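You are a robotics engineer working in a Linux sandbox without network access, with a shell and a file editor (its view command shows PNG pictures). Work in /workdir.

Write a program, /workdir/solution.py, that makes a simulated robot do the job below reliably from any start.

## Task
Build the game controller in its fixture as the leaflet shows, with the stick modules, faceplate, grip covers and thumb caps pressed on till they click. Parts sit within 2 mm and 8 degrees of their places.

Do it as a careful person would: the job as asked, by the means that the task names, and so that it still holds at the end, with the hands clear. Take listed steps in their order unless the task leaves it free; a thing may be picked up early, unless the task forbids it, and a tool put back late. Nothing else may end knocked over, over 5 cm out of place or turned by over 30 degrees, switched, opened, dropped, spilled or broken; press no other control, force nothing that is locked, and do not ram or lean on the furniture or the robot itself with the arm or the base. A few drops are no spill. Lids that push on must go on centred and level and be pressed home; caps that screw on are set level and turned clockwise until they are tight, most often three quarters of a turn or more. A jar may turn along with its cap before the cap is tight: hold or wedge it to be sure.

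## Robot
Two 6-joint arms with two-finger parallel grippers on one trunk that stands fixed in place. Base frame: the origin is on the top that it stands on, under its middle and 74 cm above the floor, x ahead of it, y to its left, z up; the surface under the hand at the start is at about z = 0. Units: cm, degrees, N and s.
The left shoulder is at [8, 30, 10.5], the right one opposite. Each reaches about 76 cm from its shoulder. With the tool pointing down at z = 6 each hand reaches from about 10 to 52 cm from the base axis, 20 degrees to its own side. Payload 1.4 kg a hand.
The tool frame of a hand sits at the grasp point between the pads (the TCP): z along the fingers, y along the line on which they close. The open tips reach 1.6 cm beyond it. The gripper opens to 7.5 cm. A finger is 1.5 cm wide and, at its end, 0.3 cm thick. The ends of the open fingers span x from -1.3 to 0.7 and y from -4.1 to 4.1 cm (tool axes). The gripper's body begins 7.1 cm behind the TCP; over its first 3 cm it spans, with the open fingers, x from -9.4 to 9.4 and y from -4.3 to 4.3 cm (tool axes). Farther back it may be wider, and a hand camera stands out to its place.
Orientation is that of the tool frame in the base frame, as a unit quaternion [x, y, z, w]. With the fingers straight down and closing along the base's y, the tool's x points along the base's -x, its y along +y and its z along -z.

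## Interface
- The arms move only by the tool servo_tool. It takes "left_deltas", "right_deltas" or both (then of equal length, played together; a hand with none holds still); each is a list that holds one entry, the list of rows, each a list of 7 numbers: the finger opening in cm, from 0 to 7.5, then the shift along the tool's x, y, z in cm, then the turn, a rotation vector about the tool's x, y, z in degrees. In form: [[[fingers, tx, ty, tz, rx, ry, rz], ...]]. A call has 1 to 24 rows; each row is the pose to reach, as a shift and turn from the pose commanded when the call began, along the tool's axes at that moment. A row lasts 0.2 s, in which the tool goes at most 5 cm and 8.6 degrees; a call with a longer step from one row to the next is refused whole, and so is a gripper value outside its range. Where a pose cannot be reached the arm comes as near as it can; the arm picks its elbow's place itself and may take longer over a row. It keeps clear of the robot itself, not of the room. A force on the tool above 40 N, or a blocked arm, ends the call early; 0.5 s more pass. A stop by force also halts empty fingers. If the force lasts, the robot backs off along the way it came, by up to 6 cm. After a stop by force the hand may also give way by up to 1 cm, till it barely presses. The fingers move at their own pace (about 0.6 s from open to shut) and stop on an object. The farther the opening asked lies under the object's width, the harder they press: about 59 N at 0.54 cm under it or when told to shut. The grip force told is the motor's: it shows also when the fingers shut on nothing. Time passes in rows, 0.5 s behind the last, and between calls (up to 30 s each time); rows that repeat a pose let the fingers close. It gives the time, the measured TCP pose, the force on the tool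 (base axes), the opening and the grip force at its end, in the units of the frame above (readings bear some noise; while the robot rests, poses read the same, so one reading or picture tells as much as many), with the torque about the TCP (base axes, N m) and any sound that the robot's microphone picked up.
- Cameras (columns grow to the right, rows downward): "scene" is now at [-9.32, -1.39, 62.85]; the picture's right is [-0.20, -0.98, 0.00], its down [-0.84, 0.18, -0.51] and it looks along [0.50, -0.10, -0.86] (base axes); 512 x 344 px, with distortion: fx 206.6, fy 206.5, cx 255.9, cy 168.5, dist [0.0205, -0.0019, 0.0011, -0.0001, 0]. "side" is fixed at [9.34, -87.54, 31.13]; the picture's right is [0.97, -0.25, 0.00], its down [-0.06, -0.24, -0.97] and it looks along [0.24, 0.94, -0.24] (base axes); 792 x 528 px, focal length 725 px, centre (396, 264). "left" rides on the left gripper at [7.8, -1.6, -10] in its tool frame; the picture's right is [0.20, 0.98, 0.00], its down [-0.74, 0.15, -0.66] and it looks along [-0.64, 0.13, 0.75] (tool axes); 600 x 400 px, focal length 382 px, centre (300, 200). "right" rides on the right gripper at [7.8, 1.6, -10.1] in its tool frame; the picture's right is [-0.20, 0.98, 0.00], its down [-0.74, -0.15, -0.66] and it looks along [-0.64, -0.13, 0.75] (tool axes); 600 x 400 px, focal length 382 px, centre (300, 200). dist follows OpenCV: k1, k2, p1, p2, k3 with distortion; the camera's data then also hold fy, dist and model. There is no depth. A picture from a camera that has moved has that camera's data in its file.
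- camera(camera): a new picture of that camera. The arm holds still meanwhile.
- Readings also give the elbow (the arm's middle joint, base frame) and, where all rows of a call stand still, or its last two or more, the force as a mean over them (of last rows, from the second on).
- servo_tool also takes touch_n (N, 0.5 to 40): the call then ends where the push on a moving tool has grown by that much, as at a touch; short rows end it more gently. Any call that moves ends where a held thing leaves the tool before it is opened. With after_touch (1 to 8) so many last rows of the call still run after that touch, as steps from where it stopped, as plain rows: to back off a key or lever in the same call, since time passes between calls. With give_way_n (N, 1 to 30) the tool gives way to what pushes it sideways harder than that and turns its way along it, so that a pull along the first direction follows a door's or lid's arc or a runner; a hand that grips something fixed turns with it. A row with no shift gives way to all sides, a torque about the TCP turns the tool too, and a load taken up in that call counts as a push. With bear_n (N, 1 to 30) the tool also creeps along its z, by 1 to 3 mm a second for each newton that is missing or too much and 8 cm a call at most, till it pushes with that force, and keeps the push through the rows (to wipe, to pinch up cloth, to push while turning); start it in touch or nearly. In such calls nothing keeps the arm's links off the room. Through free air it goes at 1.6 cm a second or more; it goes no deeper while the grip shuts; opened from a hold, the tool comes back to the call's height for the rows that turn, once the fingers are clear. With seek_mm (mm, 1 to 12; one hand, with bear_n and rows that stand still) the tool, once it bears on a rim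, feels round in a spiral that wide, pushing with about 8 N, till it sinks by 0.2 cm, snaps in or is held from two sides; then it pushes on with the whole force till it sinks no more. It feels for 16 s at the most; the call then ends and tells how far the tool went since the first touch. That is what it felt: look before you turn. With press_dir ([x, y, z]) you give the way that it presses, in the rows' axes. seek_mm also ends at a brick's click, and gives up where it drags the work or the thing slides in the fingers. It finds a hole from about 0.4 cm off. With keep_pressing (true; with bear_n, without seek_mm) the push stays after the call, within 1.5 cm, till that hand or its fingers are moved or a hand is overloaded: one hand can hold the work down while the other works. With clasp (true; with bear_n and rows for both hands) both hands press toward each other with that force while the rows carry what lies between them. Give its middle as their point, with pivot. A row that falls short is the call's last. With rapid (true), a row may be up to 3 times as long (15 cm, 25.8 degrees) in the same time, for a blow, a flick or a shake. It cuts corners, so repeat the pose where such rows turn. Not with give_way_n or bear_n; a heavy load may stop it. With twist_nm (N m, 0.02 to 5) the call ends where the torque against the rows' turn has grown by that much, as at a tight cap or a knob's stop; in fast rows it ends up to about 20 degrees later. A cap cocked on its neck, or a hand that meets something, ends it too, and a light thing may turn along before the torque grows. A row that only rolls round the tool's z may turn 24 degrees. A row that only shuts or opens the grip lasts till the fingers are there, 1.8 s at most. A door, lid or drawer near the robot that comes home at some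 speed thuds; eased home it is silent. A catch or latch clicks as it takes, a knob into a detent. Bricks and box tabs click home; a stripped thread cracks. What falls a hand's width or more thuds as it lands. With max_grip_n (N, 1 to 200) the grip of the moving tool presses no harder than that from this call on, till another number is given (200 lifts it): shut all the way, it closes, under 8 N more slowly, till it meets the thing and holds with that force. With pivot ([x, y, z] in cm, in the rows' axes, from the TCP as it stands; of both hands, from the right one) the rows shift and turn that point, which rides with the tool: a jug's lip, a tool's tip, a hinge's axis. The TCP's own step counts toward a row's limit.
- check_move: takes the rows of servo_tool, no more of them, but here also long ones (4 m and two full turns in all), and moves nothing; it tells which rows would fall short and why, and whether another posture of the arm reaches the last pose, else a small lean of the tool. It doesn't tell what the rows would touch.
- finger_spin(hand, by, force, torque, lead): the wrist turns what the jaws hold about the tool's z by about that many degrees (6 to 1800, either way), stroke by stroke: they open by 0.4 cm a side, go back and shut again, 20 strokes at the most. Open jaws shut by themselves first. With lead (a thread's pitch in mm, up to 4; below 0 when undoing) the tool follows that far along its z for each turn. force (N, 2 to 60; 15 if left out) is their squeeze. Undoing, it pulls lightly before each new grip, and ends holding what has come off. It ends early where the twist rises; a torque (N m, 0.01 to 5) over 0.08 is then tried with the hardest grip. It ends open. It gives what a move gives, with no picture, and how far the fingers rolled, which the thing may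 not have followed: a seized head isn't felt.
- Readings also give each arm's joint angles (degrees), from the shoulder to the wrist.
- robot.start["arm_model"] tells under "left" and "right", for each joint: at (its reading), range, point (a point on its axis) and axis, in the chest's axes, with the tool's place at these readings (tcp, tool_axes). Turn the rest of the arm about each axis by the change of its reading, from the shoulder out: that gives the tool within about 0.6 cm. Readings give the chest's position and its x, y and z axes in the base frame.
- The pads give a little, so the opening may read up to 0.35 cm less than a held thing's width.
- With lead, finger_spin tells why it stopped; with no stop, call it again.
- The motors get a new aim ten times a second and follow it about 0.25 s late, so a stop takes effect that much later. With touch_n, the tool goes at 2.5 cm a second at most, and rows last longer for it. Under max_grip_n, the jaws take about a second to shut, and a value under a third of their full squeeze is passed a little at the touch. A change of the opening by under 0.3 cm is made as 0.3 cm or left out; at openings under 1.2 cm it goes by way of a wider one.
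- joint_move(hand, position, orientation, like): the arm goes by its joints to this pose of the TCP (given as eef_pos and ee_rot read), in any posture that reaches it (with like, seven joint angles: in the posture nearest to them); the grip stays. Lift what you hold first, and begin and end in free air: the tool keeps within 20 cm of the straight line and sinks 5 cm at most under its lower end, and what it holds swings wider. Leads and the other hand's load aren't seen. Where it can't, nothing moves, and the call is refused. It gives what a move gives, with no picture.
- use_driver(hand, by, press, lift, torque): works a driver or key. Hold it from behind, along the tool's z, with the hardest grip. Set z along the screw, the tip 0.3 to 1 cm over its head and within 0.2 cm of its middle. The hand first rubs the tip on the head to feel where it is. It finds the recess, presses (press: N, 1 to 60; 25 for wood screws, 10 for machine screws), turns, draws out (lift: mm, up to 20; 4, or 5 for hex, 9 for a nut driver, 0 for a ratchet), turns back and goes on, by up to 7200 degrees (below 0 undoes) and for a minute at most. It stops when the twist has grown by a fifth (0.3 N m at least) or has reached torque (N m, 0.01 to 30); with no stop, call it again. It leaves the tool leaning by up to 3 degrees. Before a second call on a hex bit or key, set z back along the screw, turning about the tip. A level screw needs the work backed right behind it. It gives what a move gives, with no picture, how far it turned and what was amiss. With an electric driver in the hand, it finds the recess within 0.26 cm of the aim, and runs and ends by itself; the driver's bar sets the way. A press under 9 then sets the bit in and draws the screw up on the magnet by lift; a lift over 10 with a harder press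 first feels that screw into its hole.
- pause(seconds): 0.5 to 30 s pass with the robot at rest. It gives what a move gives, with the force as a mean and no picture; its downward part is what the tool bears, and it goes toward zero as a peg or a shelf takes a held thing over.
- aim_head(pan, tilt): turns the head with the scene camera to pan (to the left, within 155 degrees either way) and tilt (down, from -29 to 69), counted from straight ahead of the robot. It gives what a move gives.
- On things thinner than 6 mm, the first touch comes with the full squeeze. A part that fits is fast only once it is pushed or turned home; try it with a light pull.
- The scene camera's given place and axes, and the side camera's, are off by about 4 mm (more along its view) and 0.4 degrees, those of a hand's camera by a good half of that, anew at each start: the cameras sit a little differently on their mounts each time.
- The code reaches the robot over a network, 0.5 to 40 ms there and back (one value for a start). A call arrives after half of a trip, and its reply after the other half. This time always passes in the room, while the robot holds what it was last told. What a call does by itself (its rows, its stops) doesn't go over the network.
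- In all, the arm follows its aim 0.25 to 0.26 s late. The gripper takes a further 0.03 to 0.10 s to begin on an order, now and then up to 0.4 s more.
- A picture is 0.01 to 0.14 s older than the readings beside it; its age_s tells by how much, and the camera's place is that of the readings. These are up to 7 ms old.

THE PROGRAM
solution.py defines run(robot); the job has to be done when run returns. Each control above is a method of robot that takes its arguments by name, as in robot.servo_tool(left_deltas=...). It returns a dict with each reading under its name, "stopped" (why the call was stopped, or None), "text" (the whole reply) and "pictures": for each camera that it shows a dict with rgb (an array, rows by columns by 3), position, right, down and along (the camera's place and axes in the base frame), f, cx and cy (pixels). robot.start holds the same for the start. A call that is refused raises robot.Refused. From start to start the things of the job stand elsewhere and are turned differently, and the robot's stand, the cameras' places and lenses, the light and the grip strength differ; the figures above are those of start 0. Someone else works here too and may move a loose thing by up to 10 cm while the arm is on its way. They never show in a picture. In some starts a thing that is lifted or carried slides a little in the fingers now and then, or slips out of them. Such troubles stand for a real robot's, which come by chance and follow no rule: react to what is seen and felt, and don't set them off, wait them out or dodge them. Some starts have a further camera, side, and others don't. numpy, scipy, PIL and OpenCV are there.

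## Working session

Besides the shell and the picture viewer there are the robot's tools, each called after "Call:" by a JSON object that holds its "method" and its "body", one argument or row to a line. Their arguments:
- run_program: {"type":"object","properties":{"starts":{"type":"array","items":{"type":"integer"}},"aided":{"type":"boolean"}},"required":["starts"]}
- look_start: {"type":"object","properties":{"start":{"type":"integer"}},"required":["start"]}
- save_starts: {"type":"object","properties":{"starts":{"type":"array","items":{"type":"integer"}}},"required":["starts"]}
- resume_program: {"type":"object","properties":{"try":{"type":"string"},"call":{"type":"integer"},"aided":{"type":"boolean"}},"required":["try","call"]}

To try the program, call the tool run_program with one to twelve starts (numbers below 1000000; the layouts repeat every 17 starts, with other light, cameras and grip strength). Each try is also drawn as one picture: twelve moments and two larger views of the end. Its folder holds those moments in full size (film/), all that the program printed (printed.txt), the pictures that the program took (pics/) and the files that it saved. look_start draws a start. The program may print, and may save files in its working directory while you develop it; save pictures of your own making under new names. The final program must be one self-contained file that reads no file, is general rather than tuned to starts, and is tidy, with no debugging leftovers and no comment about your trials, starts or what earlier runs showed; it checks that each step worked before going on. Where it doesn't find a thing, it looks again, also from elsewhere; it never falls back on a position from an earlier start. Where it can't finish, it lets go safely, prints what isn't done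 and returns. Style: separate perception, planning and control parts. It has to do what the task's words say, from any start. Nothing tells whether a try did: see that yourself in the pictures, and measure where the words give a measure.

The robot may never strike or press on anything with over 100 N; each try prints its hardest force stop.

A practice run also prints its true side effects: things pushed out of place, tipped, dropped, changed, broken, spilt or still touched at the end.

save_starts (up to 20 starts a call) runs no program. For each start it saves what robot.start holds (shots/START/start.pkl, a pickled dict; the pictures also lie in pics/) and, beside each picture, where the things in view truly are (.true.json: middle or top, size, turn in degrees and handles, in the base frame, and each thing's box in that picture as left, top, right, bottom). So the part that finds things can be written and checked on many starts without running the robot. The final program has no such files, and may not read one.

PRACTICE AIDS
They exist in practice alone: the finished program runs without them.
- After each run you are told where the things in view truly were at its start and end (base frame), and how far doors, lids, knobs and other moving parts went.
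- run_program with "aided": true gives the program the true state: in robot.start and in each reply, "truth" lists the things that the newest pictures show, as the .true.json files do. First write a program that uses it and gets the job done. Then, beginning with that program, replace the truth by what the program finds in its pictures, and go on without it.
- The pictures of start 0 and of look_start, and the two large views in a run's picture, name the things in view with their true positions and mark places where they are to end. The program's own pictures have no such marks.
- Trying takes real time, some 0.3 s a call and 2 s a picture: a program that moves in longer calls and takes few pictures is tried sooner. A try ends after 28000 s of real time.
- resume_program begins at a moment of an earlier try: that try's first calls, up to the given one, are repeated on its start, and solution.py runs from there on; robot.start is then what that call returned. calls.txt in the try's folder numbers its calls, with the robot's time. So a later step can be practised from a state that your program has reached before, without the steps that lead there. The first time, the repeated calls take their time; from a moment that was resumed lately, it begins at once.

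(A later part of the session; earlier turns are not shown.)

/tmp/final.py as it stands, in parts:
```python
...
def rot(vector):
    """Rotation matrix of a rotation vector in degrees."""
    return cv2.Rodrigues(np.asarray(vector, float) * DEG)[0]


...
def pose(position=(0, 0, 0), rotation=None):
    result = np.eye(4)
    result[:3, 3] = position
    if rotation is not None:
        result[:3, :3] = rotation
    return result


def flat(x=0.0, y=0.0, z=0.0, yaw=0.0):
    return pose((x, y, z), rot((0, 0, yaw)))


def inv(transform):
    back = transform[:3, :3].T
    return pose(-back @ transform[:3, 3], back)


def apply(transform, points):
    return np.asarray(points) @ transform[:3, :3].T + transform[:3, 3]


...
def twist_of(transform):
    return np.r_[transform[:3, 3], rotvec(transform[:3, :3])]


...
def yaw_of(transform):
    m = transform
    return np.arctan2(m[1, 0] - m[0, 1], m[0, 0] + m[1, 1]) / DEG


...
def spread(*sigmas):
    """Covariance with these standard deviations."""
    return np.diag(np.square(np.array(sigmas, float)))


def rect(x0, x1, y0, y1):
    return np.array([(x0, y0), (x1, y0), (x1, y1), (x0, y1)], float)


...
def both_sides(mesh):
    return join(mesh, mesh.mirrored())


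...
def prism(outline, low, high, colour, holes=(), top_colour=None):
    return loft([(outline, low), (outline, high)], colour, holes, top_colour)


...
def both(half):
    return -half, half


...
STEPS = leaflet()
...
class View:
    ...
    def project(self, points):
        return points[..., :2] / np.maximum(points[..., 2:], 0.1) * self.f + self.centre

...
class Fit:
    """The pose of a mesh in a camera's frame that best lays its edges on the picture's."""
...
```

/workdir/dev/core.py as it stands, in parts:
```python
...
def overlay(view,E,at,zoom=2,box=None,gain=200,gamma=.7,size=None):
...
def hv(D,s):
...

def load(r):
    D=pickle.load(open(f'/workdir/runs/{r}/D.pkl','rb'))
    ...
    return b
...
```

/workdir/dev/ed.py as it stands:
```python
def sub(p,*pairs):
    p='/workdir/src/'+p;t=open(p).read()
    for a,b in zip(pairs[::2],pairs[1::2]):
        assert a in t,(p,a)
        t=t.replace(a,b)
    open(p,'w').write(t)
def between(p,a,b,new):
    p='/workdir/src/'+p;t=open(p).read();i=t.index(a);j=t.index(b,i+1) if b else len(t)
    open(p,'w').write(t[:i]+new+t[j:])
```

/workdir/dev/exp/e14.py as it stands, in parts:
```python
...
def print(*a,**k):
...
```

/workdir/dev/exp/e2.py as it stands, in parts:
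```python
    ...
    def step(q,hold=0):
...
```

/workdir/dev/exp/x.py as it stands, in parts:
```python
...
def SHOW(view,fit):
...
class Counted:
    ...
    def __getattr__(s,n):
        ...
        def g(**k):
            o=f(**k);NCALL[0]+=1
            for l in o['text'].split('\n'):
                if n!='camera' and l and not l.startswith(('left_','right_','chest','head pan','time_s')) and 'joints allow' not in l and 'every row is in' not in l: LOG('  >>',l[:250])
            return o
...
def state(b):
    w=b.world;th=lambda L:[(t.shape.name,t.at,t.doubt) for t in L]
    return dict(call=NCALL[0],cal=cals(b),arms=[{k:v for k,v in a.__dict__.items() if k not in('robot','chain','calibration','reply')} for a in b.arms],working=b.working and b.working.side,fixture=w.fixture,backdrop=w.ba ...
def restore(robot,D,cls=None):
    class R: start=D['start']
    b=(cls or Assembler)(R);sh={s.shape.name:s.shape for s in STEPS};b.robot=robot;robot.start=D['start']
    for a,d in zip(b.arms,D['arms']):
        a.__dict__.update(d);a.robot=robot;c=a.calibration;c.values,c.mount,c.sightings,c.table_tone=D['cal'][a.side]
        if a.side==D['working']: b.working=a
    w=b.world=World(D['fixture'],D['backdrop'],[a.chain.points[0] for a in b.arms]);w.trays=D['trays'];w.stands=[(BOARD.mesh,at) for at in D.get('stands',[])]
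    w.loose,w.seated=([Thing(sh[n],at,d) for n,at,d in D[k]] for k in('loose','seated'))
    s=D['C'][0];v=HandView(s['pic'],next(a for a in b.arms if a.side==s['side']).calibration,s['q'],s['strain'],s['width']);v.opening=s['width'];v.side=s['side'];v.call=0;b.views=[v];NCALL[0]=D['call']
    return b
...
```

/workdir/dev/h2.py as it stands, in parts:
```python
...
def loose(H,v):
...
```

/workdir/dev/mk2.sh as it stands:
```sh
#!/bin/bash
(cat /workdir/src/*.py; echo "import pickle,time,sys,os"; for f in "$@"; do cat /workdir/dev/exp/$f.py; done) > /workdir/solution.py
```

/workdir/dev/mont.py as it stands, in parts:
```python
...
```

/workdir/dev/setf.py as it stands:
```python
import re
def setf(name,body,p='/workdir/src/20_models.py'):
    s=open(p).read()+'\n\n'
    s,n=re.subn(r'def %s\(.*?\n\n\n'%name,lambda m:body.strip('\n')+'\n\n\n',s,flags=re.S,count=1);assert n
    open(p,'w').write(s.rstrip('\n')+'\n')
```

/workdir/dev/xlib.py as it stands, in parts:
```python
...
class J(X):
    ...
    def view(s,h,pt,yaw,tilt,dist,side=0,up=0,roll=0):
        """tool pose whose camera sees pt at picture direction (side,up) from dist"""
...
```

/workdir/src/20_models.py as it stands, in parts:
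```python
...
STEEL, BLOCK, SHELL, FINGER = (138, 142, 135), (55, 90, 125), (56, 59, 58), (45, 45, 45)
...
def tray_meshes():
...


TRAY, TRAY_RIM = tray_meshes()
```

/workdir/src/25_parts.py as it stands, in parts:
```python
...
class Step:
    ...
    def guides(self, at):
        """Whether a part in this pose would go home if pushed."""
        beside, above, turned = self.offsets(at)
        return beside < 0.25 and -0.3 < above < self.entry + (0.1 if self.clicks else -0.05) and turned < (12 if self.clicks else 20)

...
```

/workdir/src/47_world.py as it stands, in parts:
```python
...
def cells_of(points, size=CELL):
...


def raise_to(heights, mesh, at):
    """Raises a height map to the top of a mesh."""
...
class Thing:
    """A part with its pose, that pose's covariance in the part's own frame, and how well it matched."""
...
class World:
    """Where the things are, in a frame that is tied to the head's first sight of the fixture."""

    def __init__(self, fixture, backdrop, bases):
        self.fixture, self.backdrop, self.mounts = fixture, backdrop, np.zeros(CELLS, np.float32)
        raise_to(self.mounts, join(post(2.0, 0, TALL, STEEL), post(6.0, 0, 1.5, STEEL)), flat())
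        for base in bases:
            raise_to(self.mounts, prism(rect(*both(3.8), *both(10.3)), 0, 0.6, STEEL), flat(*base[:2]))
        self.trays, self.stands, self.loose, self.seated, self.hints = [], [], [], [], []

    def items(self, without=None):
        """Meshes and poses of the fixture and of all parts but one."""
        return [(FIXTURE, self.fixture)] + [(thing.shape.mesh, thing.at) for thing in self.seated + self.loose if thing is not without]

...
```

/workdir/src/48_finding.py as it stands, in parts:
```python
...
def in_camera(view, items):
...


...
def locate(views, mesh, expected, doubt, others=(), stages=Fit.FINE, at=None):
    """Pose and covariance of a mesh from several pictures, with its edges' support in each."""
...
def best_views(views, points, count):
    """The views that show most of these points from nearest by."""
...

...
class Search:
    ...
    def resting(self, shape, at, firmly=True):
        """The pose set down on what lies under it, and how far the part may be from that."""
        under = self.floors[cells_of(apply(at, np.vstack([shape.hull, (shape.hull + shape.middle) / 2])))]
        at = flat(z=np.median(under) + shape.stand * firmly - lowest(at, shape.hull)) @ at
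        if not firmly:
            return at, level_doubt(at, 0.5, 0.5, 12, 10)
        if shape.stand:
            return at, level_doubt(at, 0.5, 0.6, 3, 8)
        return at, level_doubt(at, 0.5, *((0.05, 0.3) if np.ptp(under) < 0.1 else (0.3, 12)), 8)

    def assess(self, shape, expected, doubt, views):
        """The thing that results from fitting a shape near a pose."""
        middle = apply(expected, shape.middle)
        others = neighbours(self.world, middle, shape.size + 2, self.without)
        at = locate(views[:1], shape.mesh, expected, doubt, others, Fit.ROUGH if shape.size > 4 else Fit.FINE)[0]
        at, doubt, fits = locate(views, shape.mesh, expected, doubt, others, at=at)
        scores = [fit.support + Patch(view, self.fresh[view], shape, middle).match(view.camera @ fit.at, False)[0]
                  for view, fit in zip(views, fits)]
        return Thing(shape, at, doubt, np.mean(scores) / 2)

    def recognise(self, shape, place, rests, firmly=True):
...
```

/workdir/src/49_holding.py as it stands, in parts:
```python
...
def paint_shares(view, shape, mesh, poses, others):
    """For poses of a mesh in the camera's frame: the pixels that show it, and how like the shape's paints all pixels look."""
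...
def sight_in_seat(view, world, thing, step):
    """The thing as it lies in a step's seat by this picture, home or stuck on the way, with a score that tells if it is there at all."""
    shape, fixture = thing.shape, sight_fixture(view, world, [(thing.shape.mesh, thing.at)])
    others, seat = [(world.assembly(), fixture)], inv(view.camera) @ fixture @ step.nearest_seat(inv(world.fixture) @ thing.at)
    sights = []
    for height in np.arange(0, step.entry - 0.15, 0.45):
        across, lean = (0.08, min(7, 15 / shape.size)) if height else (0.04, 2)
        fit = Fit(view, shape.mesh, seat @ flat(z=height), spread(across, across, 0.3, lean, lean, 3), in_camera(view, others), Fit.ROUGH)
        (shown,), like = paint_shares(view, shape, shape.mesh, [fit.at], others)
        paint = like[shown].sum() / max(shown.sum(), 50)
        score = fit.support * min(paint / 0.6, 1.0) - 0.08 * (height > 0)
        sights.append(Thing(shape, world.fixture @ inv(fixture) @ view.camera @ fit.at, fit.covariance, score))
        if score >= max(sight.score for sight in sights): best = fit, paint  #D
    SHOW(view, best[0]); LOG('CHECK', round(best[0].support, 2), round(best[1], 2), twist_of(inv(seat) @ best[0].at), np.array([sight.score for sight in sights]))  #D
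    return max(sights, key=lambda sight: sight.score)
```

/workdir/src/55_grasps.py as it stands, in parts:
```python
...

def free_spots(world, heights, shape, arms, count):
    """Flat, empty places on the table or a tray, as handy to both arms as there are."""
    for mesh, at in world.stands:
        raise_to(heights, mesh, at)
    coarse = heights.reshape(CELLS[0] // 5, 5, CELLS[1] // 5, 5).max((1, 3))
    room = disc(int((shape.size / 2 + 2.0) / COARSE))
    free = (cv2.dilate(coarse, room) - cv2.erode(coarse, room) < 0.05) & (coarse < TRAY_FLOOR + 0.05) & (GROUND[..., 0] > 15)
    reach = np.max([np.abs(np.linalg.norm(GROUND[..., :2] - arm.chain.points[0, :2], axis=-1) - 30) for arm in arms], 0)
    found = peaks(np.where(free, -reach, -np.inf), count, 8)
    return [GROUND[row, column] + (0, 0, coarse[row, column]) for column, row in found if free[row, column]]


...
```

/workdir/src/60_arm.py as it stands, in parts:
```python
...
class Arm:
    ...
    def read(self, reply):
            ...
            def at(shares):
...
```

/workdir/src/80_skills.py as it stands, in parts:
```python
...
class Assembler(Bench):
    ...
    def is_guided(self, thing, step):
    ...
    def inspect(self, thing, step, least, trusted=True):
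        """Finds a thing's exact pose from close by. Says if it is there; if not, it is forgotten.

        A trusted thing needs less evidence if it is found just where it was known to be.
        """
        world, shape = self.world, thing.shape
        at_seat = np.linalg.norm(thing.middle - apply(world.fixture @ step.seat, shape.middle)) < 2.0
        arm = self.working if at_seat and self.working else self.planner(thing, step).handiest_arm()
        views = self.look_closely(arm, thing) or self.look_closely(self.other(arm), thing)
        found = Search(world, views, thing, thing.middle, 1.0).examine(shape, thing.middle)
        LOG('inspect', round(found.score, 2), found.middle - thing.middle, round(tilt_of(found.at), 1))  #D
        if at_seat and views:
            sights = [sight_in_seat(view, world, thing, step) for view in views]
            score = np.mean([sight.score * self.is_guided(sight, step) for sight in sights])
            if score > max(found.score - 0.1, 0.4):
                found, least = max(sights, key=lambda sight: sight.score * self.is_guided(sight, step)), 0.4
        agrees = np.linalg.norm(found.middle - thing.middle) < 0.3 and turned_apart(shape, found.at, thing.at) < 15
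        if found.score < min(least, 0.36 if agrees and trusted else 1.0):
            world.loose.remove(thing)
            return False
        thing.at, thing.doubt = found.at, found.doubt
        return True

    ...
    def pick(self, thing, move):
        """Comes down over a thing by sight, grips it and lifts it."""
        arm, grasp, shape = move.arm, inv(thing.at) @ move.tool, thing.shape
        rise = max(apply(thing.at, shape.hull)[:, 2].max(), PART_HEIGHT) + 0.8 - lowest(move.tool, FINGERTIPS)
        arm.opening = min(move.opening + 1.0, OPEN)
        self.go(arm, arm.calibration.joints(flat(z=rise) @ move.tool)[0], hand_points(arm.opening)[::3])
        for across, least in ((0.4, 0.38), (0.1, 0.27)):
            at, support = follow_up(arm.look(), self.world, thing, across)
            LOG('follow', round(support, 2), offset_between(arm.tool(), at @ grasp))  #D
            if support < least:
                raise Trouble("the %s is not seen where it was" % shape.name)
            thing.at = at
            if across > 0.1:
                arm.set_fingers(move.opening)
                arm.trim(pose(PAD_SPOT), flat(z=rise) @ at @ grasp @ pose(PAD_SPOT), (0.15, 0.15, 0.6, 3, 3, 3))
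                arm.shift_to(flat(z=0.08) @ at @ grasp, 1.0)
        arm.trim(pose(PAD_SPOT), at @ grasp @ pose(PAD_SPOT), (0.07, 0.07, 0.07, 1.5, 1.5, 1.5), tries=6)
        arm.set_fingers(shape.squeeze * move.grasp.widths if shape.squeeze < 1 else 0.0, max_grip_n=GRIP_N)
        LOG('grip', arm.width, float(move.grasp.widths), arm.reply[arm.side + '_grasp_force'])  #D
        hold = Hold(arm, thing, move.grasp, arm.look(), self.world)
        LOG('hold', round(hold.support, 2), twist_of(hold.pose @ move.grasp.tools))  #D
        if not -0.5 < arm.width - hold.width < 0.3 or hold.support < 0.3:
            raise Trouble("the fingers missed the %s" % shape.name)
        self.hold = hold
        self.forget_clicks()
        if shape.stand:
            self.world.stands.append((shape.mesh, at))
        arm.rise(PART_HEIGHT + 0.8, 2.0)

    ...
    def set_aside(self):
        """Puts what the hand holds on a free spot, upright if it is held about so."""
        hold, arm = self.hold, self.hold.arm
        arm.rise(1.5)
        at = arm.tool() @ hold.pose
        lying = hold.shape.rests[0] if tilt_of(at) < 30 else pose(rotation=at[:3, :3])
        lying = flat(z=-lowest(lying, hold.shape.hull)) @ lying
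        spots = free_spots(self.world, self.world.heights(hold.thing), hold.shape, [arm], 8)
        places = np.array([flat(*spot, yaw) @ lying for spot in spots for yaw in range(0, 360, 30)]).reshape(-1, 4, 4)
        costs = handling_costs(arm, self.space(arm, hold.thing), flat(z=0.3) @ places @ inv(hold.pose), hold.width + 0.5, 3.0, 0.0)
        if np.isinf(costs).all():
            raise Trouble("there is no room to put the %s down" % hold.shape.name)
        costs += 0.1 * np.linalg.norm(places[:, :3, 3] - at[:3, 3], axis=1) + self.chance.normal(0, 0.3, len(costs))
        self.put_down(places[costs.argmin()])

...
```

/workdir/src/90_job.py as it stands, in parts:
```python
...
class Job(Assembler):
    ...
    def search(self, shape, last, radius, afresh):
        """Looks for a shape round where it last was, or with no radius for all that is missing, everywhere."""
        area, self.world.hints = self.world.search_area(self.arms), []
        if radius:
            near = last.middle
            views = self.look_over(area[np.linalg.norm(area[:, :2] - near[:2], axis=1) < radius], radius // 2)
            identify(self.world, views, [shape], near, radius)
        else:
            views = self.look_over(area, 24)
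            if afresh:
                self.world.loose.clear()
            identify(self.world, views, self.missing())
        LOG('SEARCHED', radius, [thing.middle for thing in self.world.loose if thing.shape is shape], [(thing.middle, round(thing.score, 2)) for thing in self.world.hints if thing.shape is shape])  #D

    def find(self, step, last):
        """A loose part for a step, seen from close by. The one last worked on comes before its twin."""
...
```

```bash
cd /workdir/dev; echo 024_start35 024_start39 025_start36 025_start42 025_start52 025_start56 026_start37 026_start38 026_start40 026_start41 026_start48 026_start51 > surveys.txt; cat > t0.py <<'EOF'
from core import *
ims=[]
for r in ['026_start48','026_start40','026_start41','025_start36','025_start52','026_start38']:
    b=load(r);D=b.D;at=D['stands'][0];h=[x for x in D['holds'] if x['shape']=='circuit board'][-1]['call']
    V=[hv(D,s) for s in D['shots'] if s['call']>h]
    out=[]
    for side in(1,-1):
        bar=prism(rect(*both(2.0),*both(0.3)),-0.95,-0.02,(114,130,132));p=at@flat(0,4.1*side)
        vs=best_views(V,apply(p,bar.points),3)
        if not vs: continue
        a,_,fits=locate(vs,bar,p,spread(.5,.5,.1,.3,.3,4),(),Fit.WIDE);a,_,fits=locate(vs,bar,p,spread(.5,.5,.1,.3,.3,4),(),Fit.FINE,at=a)
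        out.append((twist_of(inv(at)@a).round(2).tolist(),[round(f.support,2) for f in fits]))
        v=vs[0];f=fits[0];c=v.project(f.at[:3,3]);rr=3*v.f/f.at[2,3]
        ims.append(overlay(v,[f.edges],[f.at],box=(c[0]-rr,c[1]-rr,c[0]+rr,c[1]+rr),size=260)[:259,:259])
    print(r,at[:3,3],round(yaw_of(at)),out)
ims+=[0*ims[0]]*12
cv2.imwrite('v/s.png',np.vstack([np.hstack(ims[k:k+6]) for k in(0,6)]))
EOF
python3 t0.py
```

```text
026_start48 [41.035 17.47   1.279] 0 [([0.03, 4.19, -0.1, 0.09, 0.01, 0.07], [0.62, 0.77, 0.9]), ([0.1, -4.12, -0.06, 0.02, 0.03, 0.02], [0.51, 0.47, 0.48])]
026_start40 [41.918 29.353  1.268] 6 [([0.3, 3.91, -0.0, -0.01, -0.02, -0.04], [0.8]), ([0.39, -3.72, -0.06, 0.03, 0.07, -0.15], [0.73, 0.42])]
026_start41 [42.06   7.431  1.187] 0 [([0.26, 4.04, -0.01, 0.01, -0.02, -0.19], [0.85, 0.54, 0.68]), ([0.03, -4.07, -0.03, 0.03, 0.01, -0.43], [0.8])]
025_start36 [41.474  7.525  1.262] 0 [([0.26, 4.04, -0.14, 0.13, -0.03, -0.02], [0.7, 0.67, 0.75]), ([0.03, -4.21, -0.04, -0.04, 0.01, -0.09], [0.84, 0.67, 0.75])]
025_start52 [41.498  7.484  1.267] 0 [([-0.03, 4.18, -0.01, 0.04, 0.01, -0.81], [0.7, 0.62]), ([0.02, -4.23, -0.25, -0.08, 0.01, 0.21], [0.81, 0.78, 0.76])]
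026_start38 [42.021 37.394  1.338] 0 [([-0.01, 4.14, -0.12, 0.15, 0.12, 0.09], [0.72, 0.83, 0.67]), ([0.24, -4.0, -0.21, 0.22, -0.0, -0.14], [0.82, 0.82, 0.81])]
```

View /workdir/dev/v/s.png

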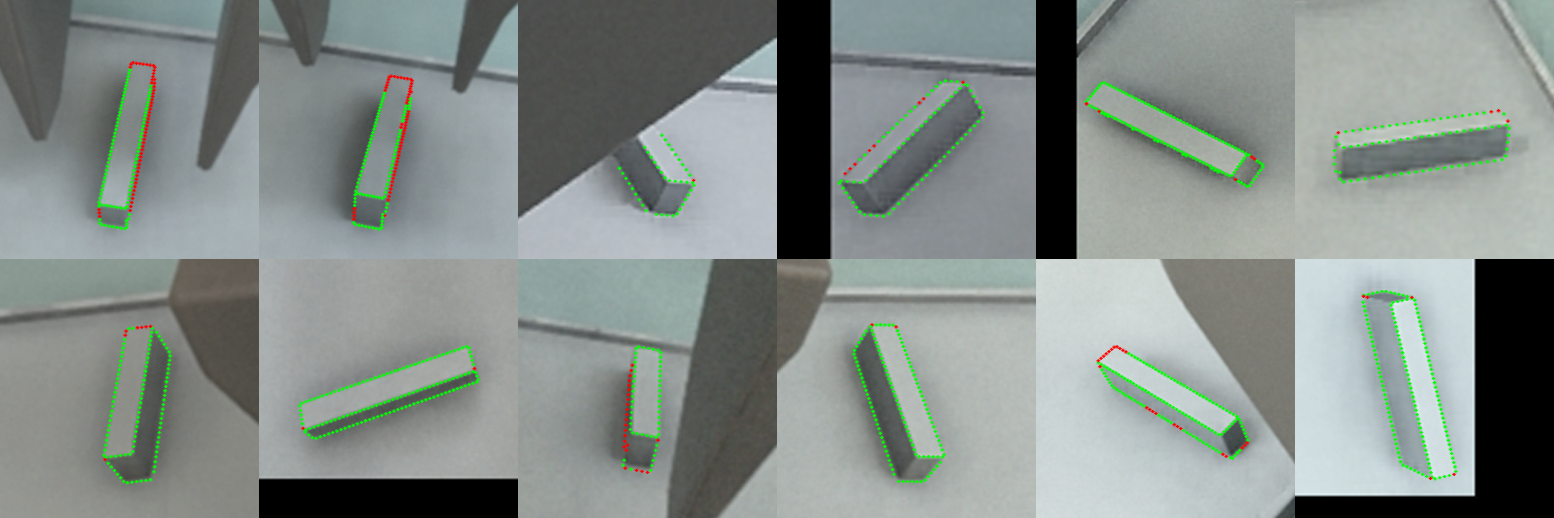

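```bash
cd /workdir/dev; cat > /tmp/e.py <<'EOF'
from ed import *
sub('20_models.py','''TRAY, TRAY_RIM = tray_meshes()
''','''TRAY, TRAY_RIM = tray_meshes()
STAND_ROOM = both_sides(prism(rect(-2.5, 2.7, 3.2, 5.0), -0.9, 0, STEEL))
''')
sub('47_world.py','self.trays, self.stands, self.loose, self.seated, self.hints = [], [], [], [], []','self.trays, self.loose, self.seated, self.hints, self.mirages = [], [], [], [], []',
'''    """Where the things are, in a frame that is tied to the head's first sight of the fixture."""
''','''    """Where the things are, in a frame that is tied to the head's first sight of the fixture.

    Mounts are the heights of fixed things. Hints are poor matches, and mirages are matches that the hand did not find.
    """
''')
sub('55_grasps.py','''    for mesh, at in world.stands:
        raise_to(heights, mesh, at)
''','','def free_spots(world, heights, shape, arms, count):','def free_spots(heights, shape, arms, count):','free_spots(self.world, self','free_spots(self')
sub('80_skills.py','free_spots(self.world, self','free_spots(self','''        if shape.stand:
            self.world.stands.append((shape.mesh, at))
''','''        if shape.stand and at[2, 3] > shape.stand:
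            raise_to(self.world.mounts, STAND_ROOM, at)
''','''            if support < least:
''','''            if support < least:
                self.world.mirages.append(Thing(shape, thing.at))
''')
sub('48_finding.py','''        return Thing(shape, at, doubt, np.mean(scores) / 2)
''','''        middle = apply(at, shape.middle)
        mirages = sum(mirage.shape is shape and np.linalg.norm(mirage.middle - middle) < 2.5 for mirage in self.world.mirages)
        return Thing(shape, at, doubt, np.mean(scores) / 2 * (self.world.mounts[cells_of(middle)] == 0) - 0.08 * mirages)
''')
sub('90_job.py','''                self.world.loose.clear()
''','''                self.world.loose, self.world.mirages = [], []
''')
between('49_holding.py','    sights = []\n',None,'''
    def sight(start, doubt, handicap):
        fit = Fit(view, shape.mesh, seat @ start, doubt, in_camera(view, others), Fit.ROUGH)
        (shown,), like = paint_shares(view, shape, shape.mesh, [fit.at], others)
        paint = like[shown].sum() / max(shown.sum(), 50)
        found = Thing(shape, world.fixture @ inv(fixture) @ view.camera @ fit.at, fit.covariance, fit.support * min(paint / 0.6, 1.0) - handicap)
        found.log = fit, paint  #D
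        return found

    heights, lean = np.arange(0.45, step.entry - 0.15, 0.45), min(12, 30 / shape.size)
    loosely = spread(0.08, 0.08, 0.3, lean / 2, lean / 2, 3)
    sights = [sight(flat(), spread(0.04, 0.04, 0.3, 2, 2, 3), 0)] + [sight(flat(z=height), loosely, 0.08) for height in heights]
    if max(found.score for found in sights) < 0.55:
        leans = [rot(rot((0, 0, side)) @ (lean, 0, 0)) for side in range(0, 360, 90)]
        sights += [sight(pose((0, 0, height + 0.1), turn), loosely, 0.1) for height in heights for turn in leans]
    best = max(sights, key=lambda found: found.score).log  #D
    SHOW(view, best[0]); LOG('CHECK', round(best[0].support, 2), round(best[1], 2), twist_of(inv(seat) @ best[0].at), np.array([found.score for found in sights]))  #D
    return max(sights, key=lambda found: found.score)
''')
EOF
PYTHONPATH=. python3 /tmp/e.py; sed -i "s/stands=\[at for _,at in w.stands\]/mounts=w.mounts.astype(np.float16)/; s/w.stands=\[(BOARD.mesh,at) for at in D.get('stands',\[\])\]/w.mounts=D.get('mounts',w.mounts).astype(np.float32)/; s/and 'every row is in' not in l/and 'every row is in' not in l and 'stops so far' not in l/" exp/x.py; grep -n "def both_sides" -A3 ../src/*.py | head -5; grep -n "^def flat" -A3 ../src/10*; cat > t1.py <<'EOF'
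from core import *
import core
def LOG(*a): print('   ',*a)
core.LOG=LOG
sh={s.shape.name:s.shape for s in STEPS}
def world_at(r,k):
    b=load(r);S=pickle.load(open(f'/workdir/runs/{r}/state{k}.pkl','rb'));w=b.world;w.seated=[Thing(sh[n],at) for n,at,d in S['seated']];return b,w,S
for r,k,lo,hi in (('026_start51',3,361,371),('025_start36',13,1000,1141)):
    b,w,S=world_at(r,k);D=b.D;st=STEPS[k];print(r)
    L=open(f'/workdir/runs/{r}/log.txt').read().split('\n');c0=[int(l.split()[0]) for l in L if 'LOWERED' in l and int(l.split()[0])>S['call']][0]
    for s in [s for s in D['shots'] if c0<s['call']<=c0+12]:
        try: sight_in_seat(hv(D,s),w,Thing(st.shape,w.fixture@st.seat@flat(z=.4)),st)
        except Trouble as t: print(t)
EOF
python3 t1.py
```

```text
../src/10_geometry.py:192:def both_sides(mesh):
../src/10_geometry.py-193-    return join(mesh, mesh.mirrored())
../src/10_geometry.py-194-
../src/10_geometry.py-195-
36:def flat(x=0.0, y=0.0, z=0.0, yaw=0.0):
37-    return pose((x, y, z), rot((0, 0, yaw)))
38-
39-
026_start51
    CHECK 0.61 0.99 [ -0.016  -0.076   0.241 -25.035   4.479   1.003] [0.342 0.277 0.188 0.299 0.509 0.197]
    CHECK 0.61 0.99 [ -0.025  -0.092   0.233 -24.754   4.566   1.032] [0.293 0.269 0.171 0.19  0.51  0.252]
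    CHECK 0.75 0.99 [ -0.034  -0.183   0.496 -25.485   3.223   1.995] [0.196 0.398 0.086 0.446 0.653 0.118]
025_start36
    CHECK 0.72 0.85 [ 0.028  0.001  0.975 -0.7    7.844 -0.132] [0.264 0.61  0.641]
    CHECK 0.65 0.89 [-0.026 -0.009  0.915  0.215 11.189  0.156] [0.251 0.535 0.531 0.173 0.537 0.104 0.121 0.385 0.553 0.132 0.153]
    CHECK 0.63 0.63 [-0.013 -0.023  0.941 -4.822 10.529  0.322] [0.187 0.339 0.552]
```

```bash
cd /workdir/dev; cat > /tmp/e.py <<'EOF'
from ed import *
sub('25_parts.py','turned < (12 if self.clicks else 20)','turned < (12 if self.clicks else 30)')
sub('80_skills.py','''            score = np.mean([sight.score * self.is_guided(sight, step) for sight in sights])
            if score > max(found.score - 0.1, 0.4):
                found, least = max(sights, key=lambda sight: sight.score * self.is_guided(sight, step)), 0.4
''','''            if np.mean([sight.score for sight in sights]) > max(found.score - 0.1, 0.4):
                found, least = max(sights, key=lambda sight: sight.score), 0.4
''')
EOF
PYTHONPATH=. python3 /tmp/e.py; cat > t2.py <<'EOF'
from core import *
sh={s.shape.name:s.shape for s in STEPS}
for r in sys.argv[1:]:
    b=load(r);D=b.D;w=b.world;o=[]
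    for k in range(1,19):
        if not os.path.exists(f'/workdir/runs/{r}/state{k}.pkl'): break
        S=pickle.load(open(f'/workdir/runs/{r}/state{k}.pkl','rb'));w.seated=[Thing(sh[n],at) for n,at,d in S['seated']];st=STEPS[k]
        s=[s for s in D['shots'] if s['call']<=S['call']][-1]
        if s['width']<7: continue
        try: t=sight_in_seat(hv(D,s),w,Thing(st.shape,w.fixture@st.seat@flat(z=.4)),st);o.append(f'{k}:{t.score:.2f}')
        except Trouble as t: pass
    print(r,*o)
EOF
python3 t2.py 026_start37 026_start38 025_start42 025_start52 & python3 t2.py 026_start40 026_start41 025_start56 026_start48; wait
```

```text
026_start40 1:0.06 2:0.01 3:0.20 4:0.26 5:0.12 6:0.03 12:0.02 13:0.01 14:0.01 15:0.21 17:0.01
026_start41 1:0.06 2:0.02 3:0.23 4:0.20 5:0.16 6:0.05 12:0.02 13:0.01 14:0.01 15:0.26 16:0.03 17:0.13
025_start56 1:0.00 2:0.01 3:0.06 5:0.16 6:0.04 12:0.01 13:0.00 14:0.01 16:0.04 17:0.08
026_start48 1:0.09 2:0.01 3:0.17 4:0.16 5:0.17 6:0.05 12:0.02 13:0.01 14:0.01 15:0.19
026_start37 2:0.01 3:0.22 5:0.18 6:0.05 12:0.09 13:0.01 14:0.01 15:0.58 16:0.00 17:0.02
026_start38 1:0.05 2:0.01 3:0.22 4:0.21 5:0.17 6:0.05 12:0.02 13:0.01 14:0.01 15:0.13 16:0.00 17:0.05
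025_start42 2:0.01 3:0.17 4:0.27 5:0.18 6:0.05 12:0.07 13:0.01 14:0.01 15:0.00 16:0.00 17:0.02
025_start52 1:0.21 2:0.01 3:0.25 4:0.30 5:0.14 6:0.05 12:0.02 13:0.01 14:0.02 16:0.02 17:0.08
```

```bash
cd /workdir/dev; ./mk2.sh x e14; cat > rep.sh <<'EOF'
# usage: rep.sh NNN  - short digest of troubles in each run
for r in /workdir/runs/$1_*; do echo "## $(basename $r)"; awk '/=====/{k=$3} /TROUBLE|SEARCHED|SLID|leant|snap.*xx|Error/{ if($2=="SEARCHED") s=$2" "$3; else if($2=="SLID") s="SLID"; else {s=substr($0,index($0,$3),48)}; printf "%s@%s %s; ",k,$1,s} END{print ""}' $r/log.txt | cut -c1-${2:-600}; done
EOF
```

```text
(no output)
```

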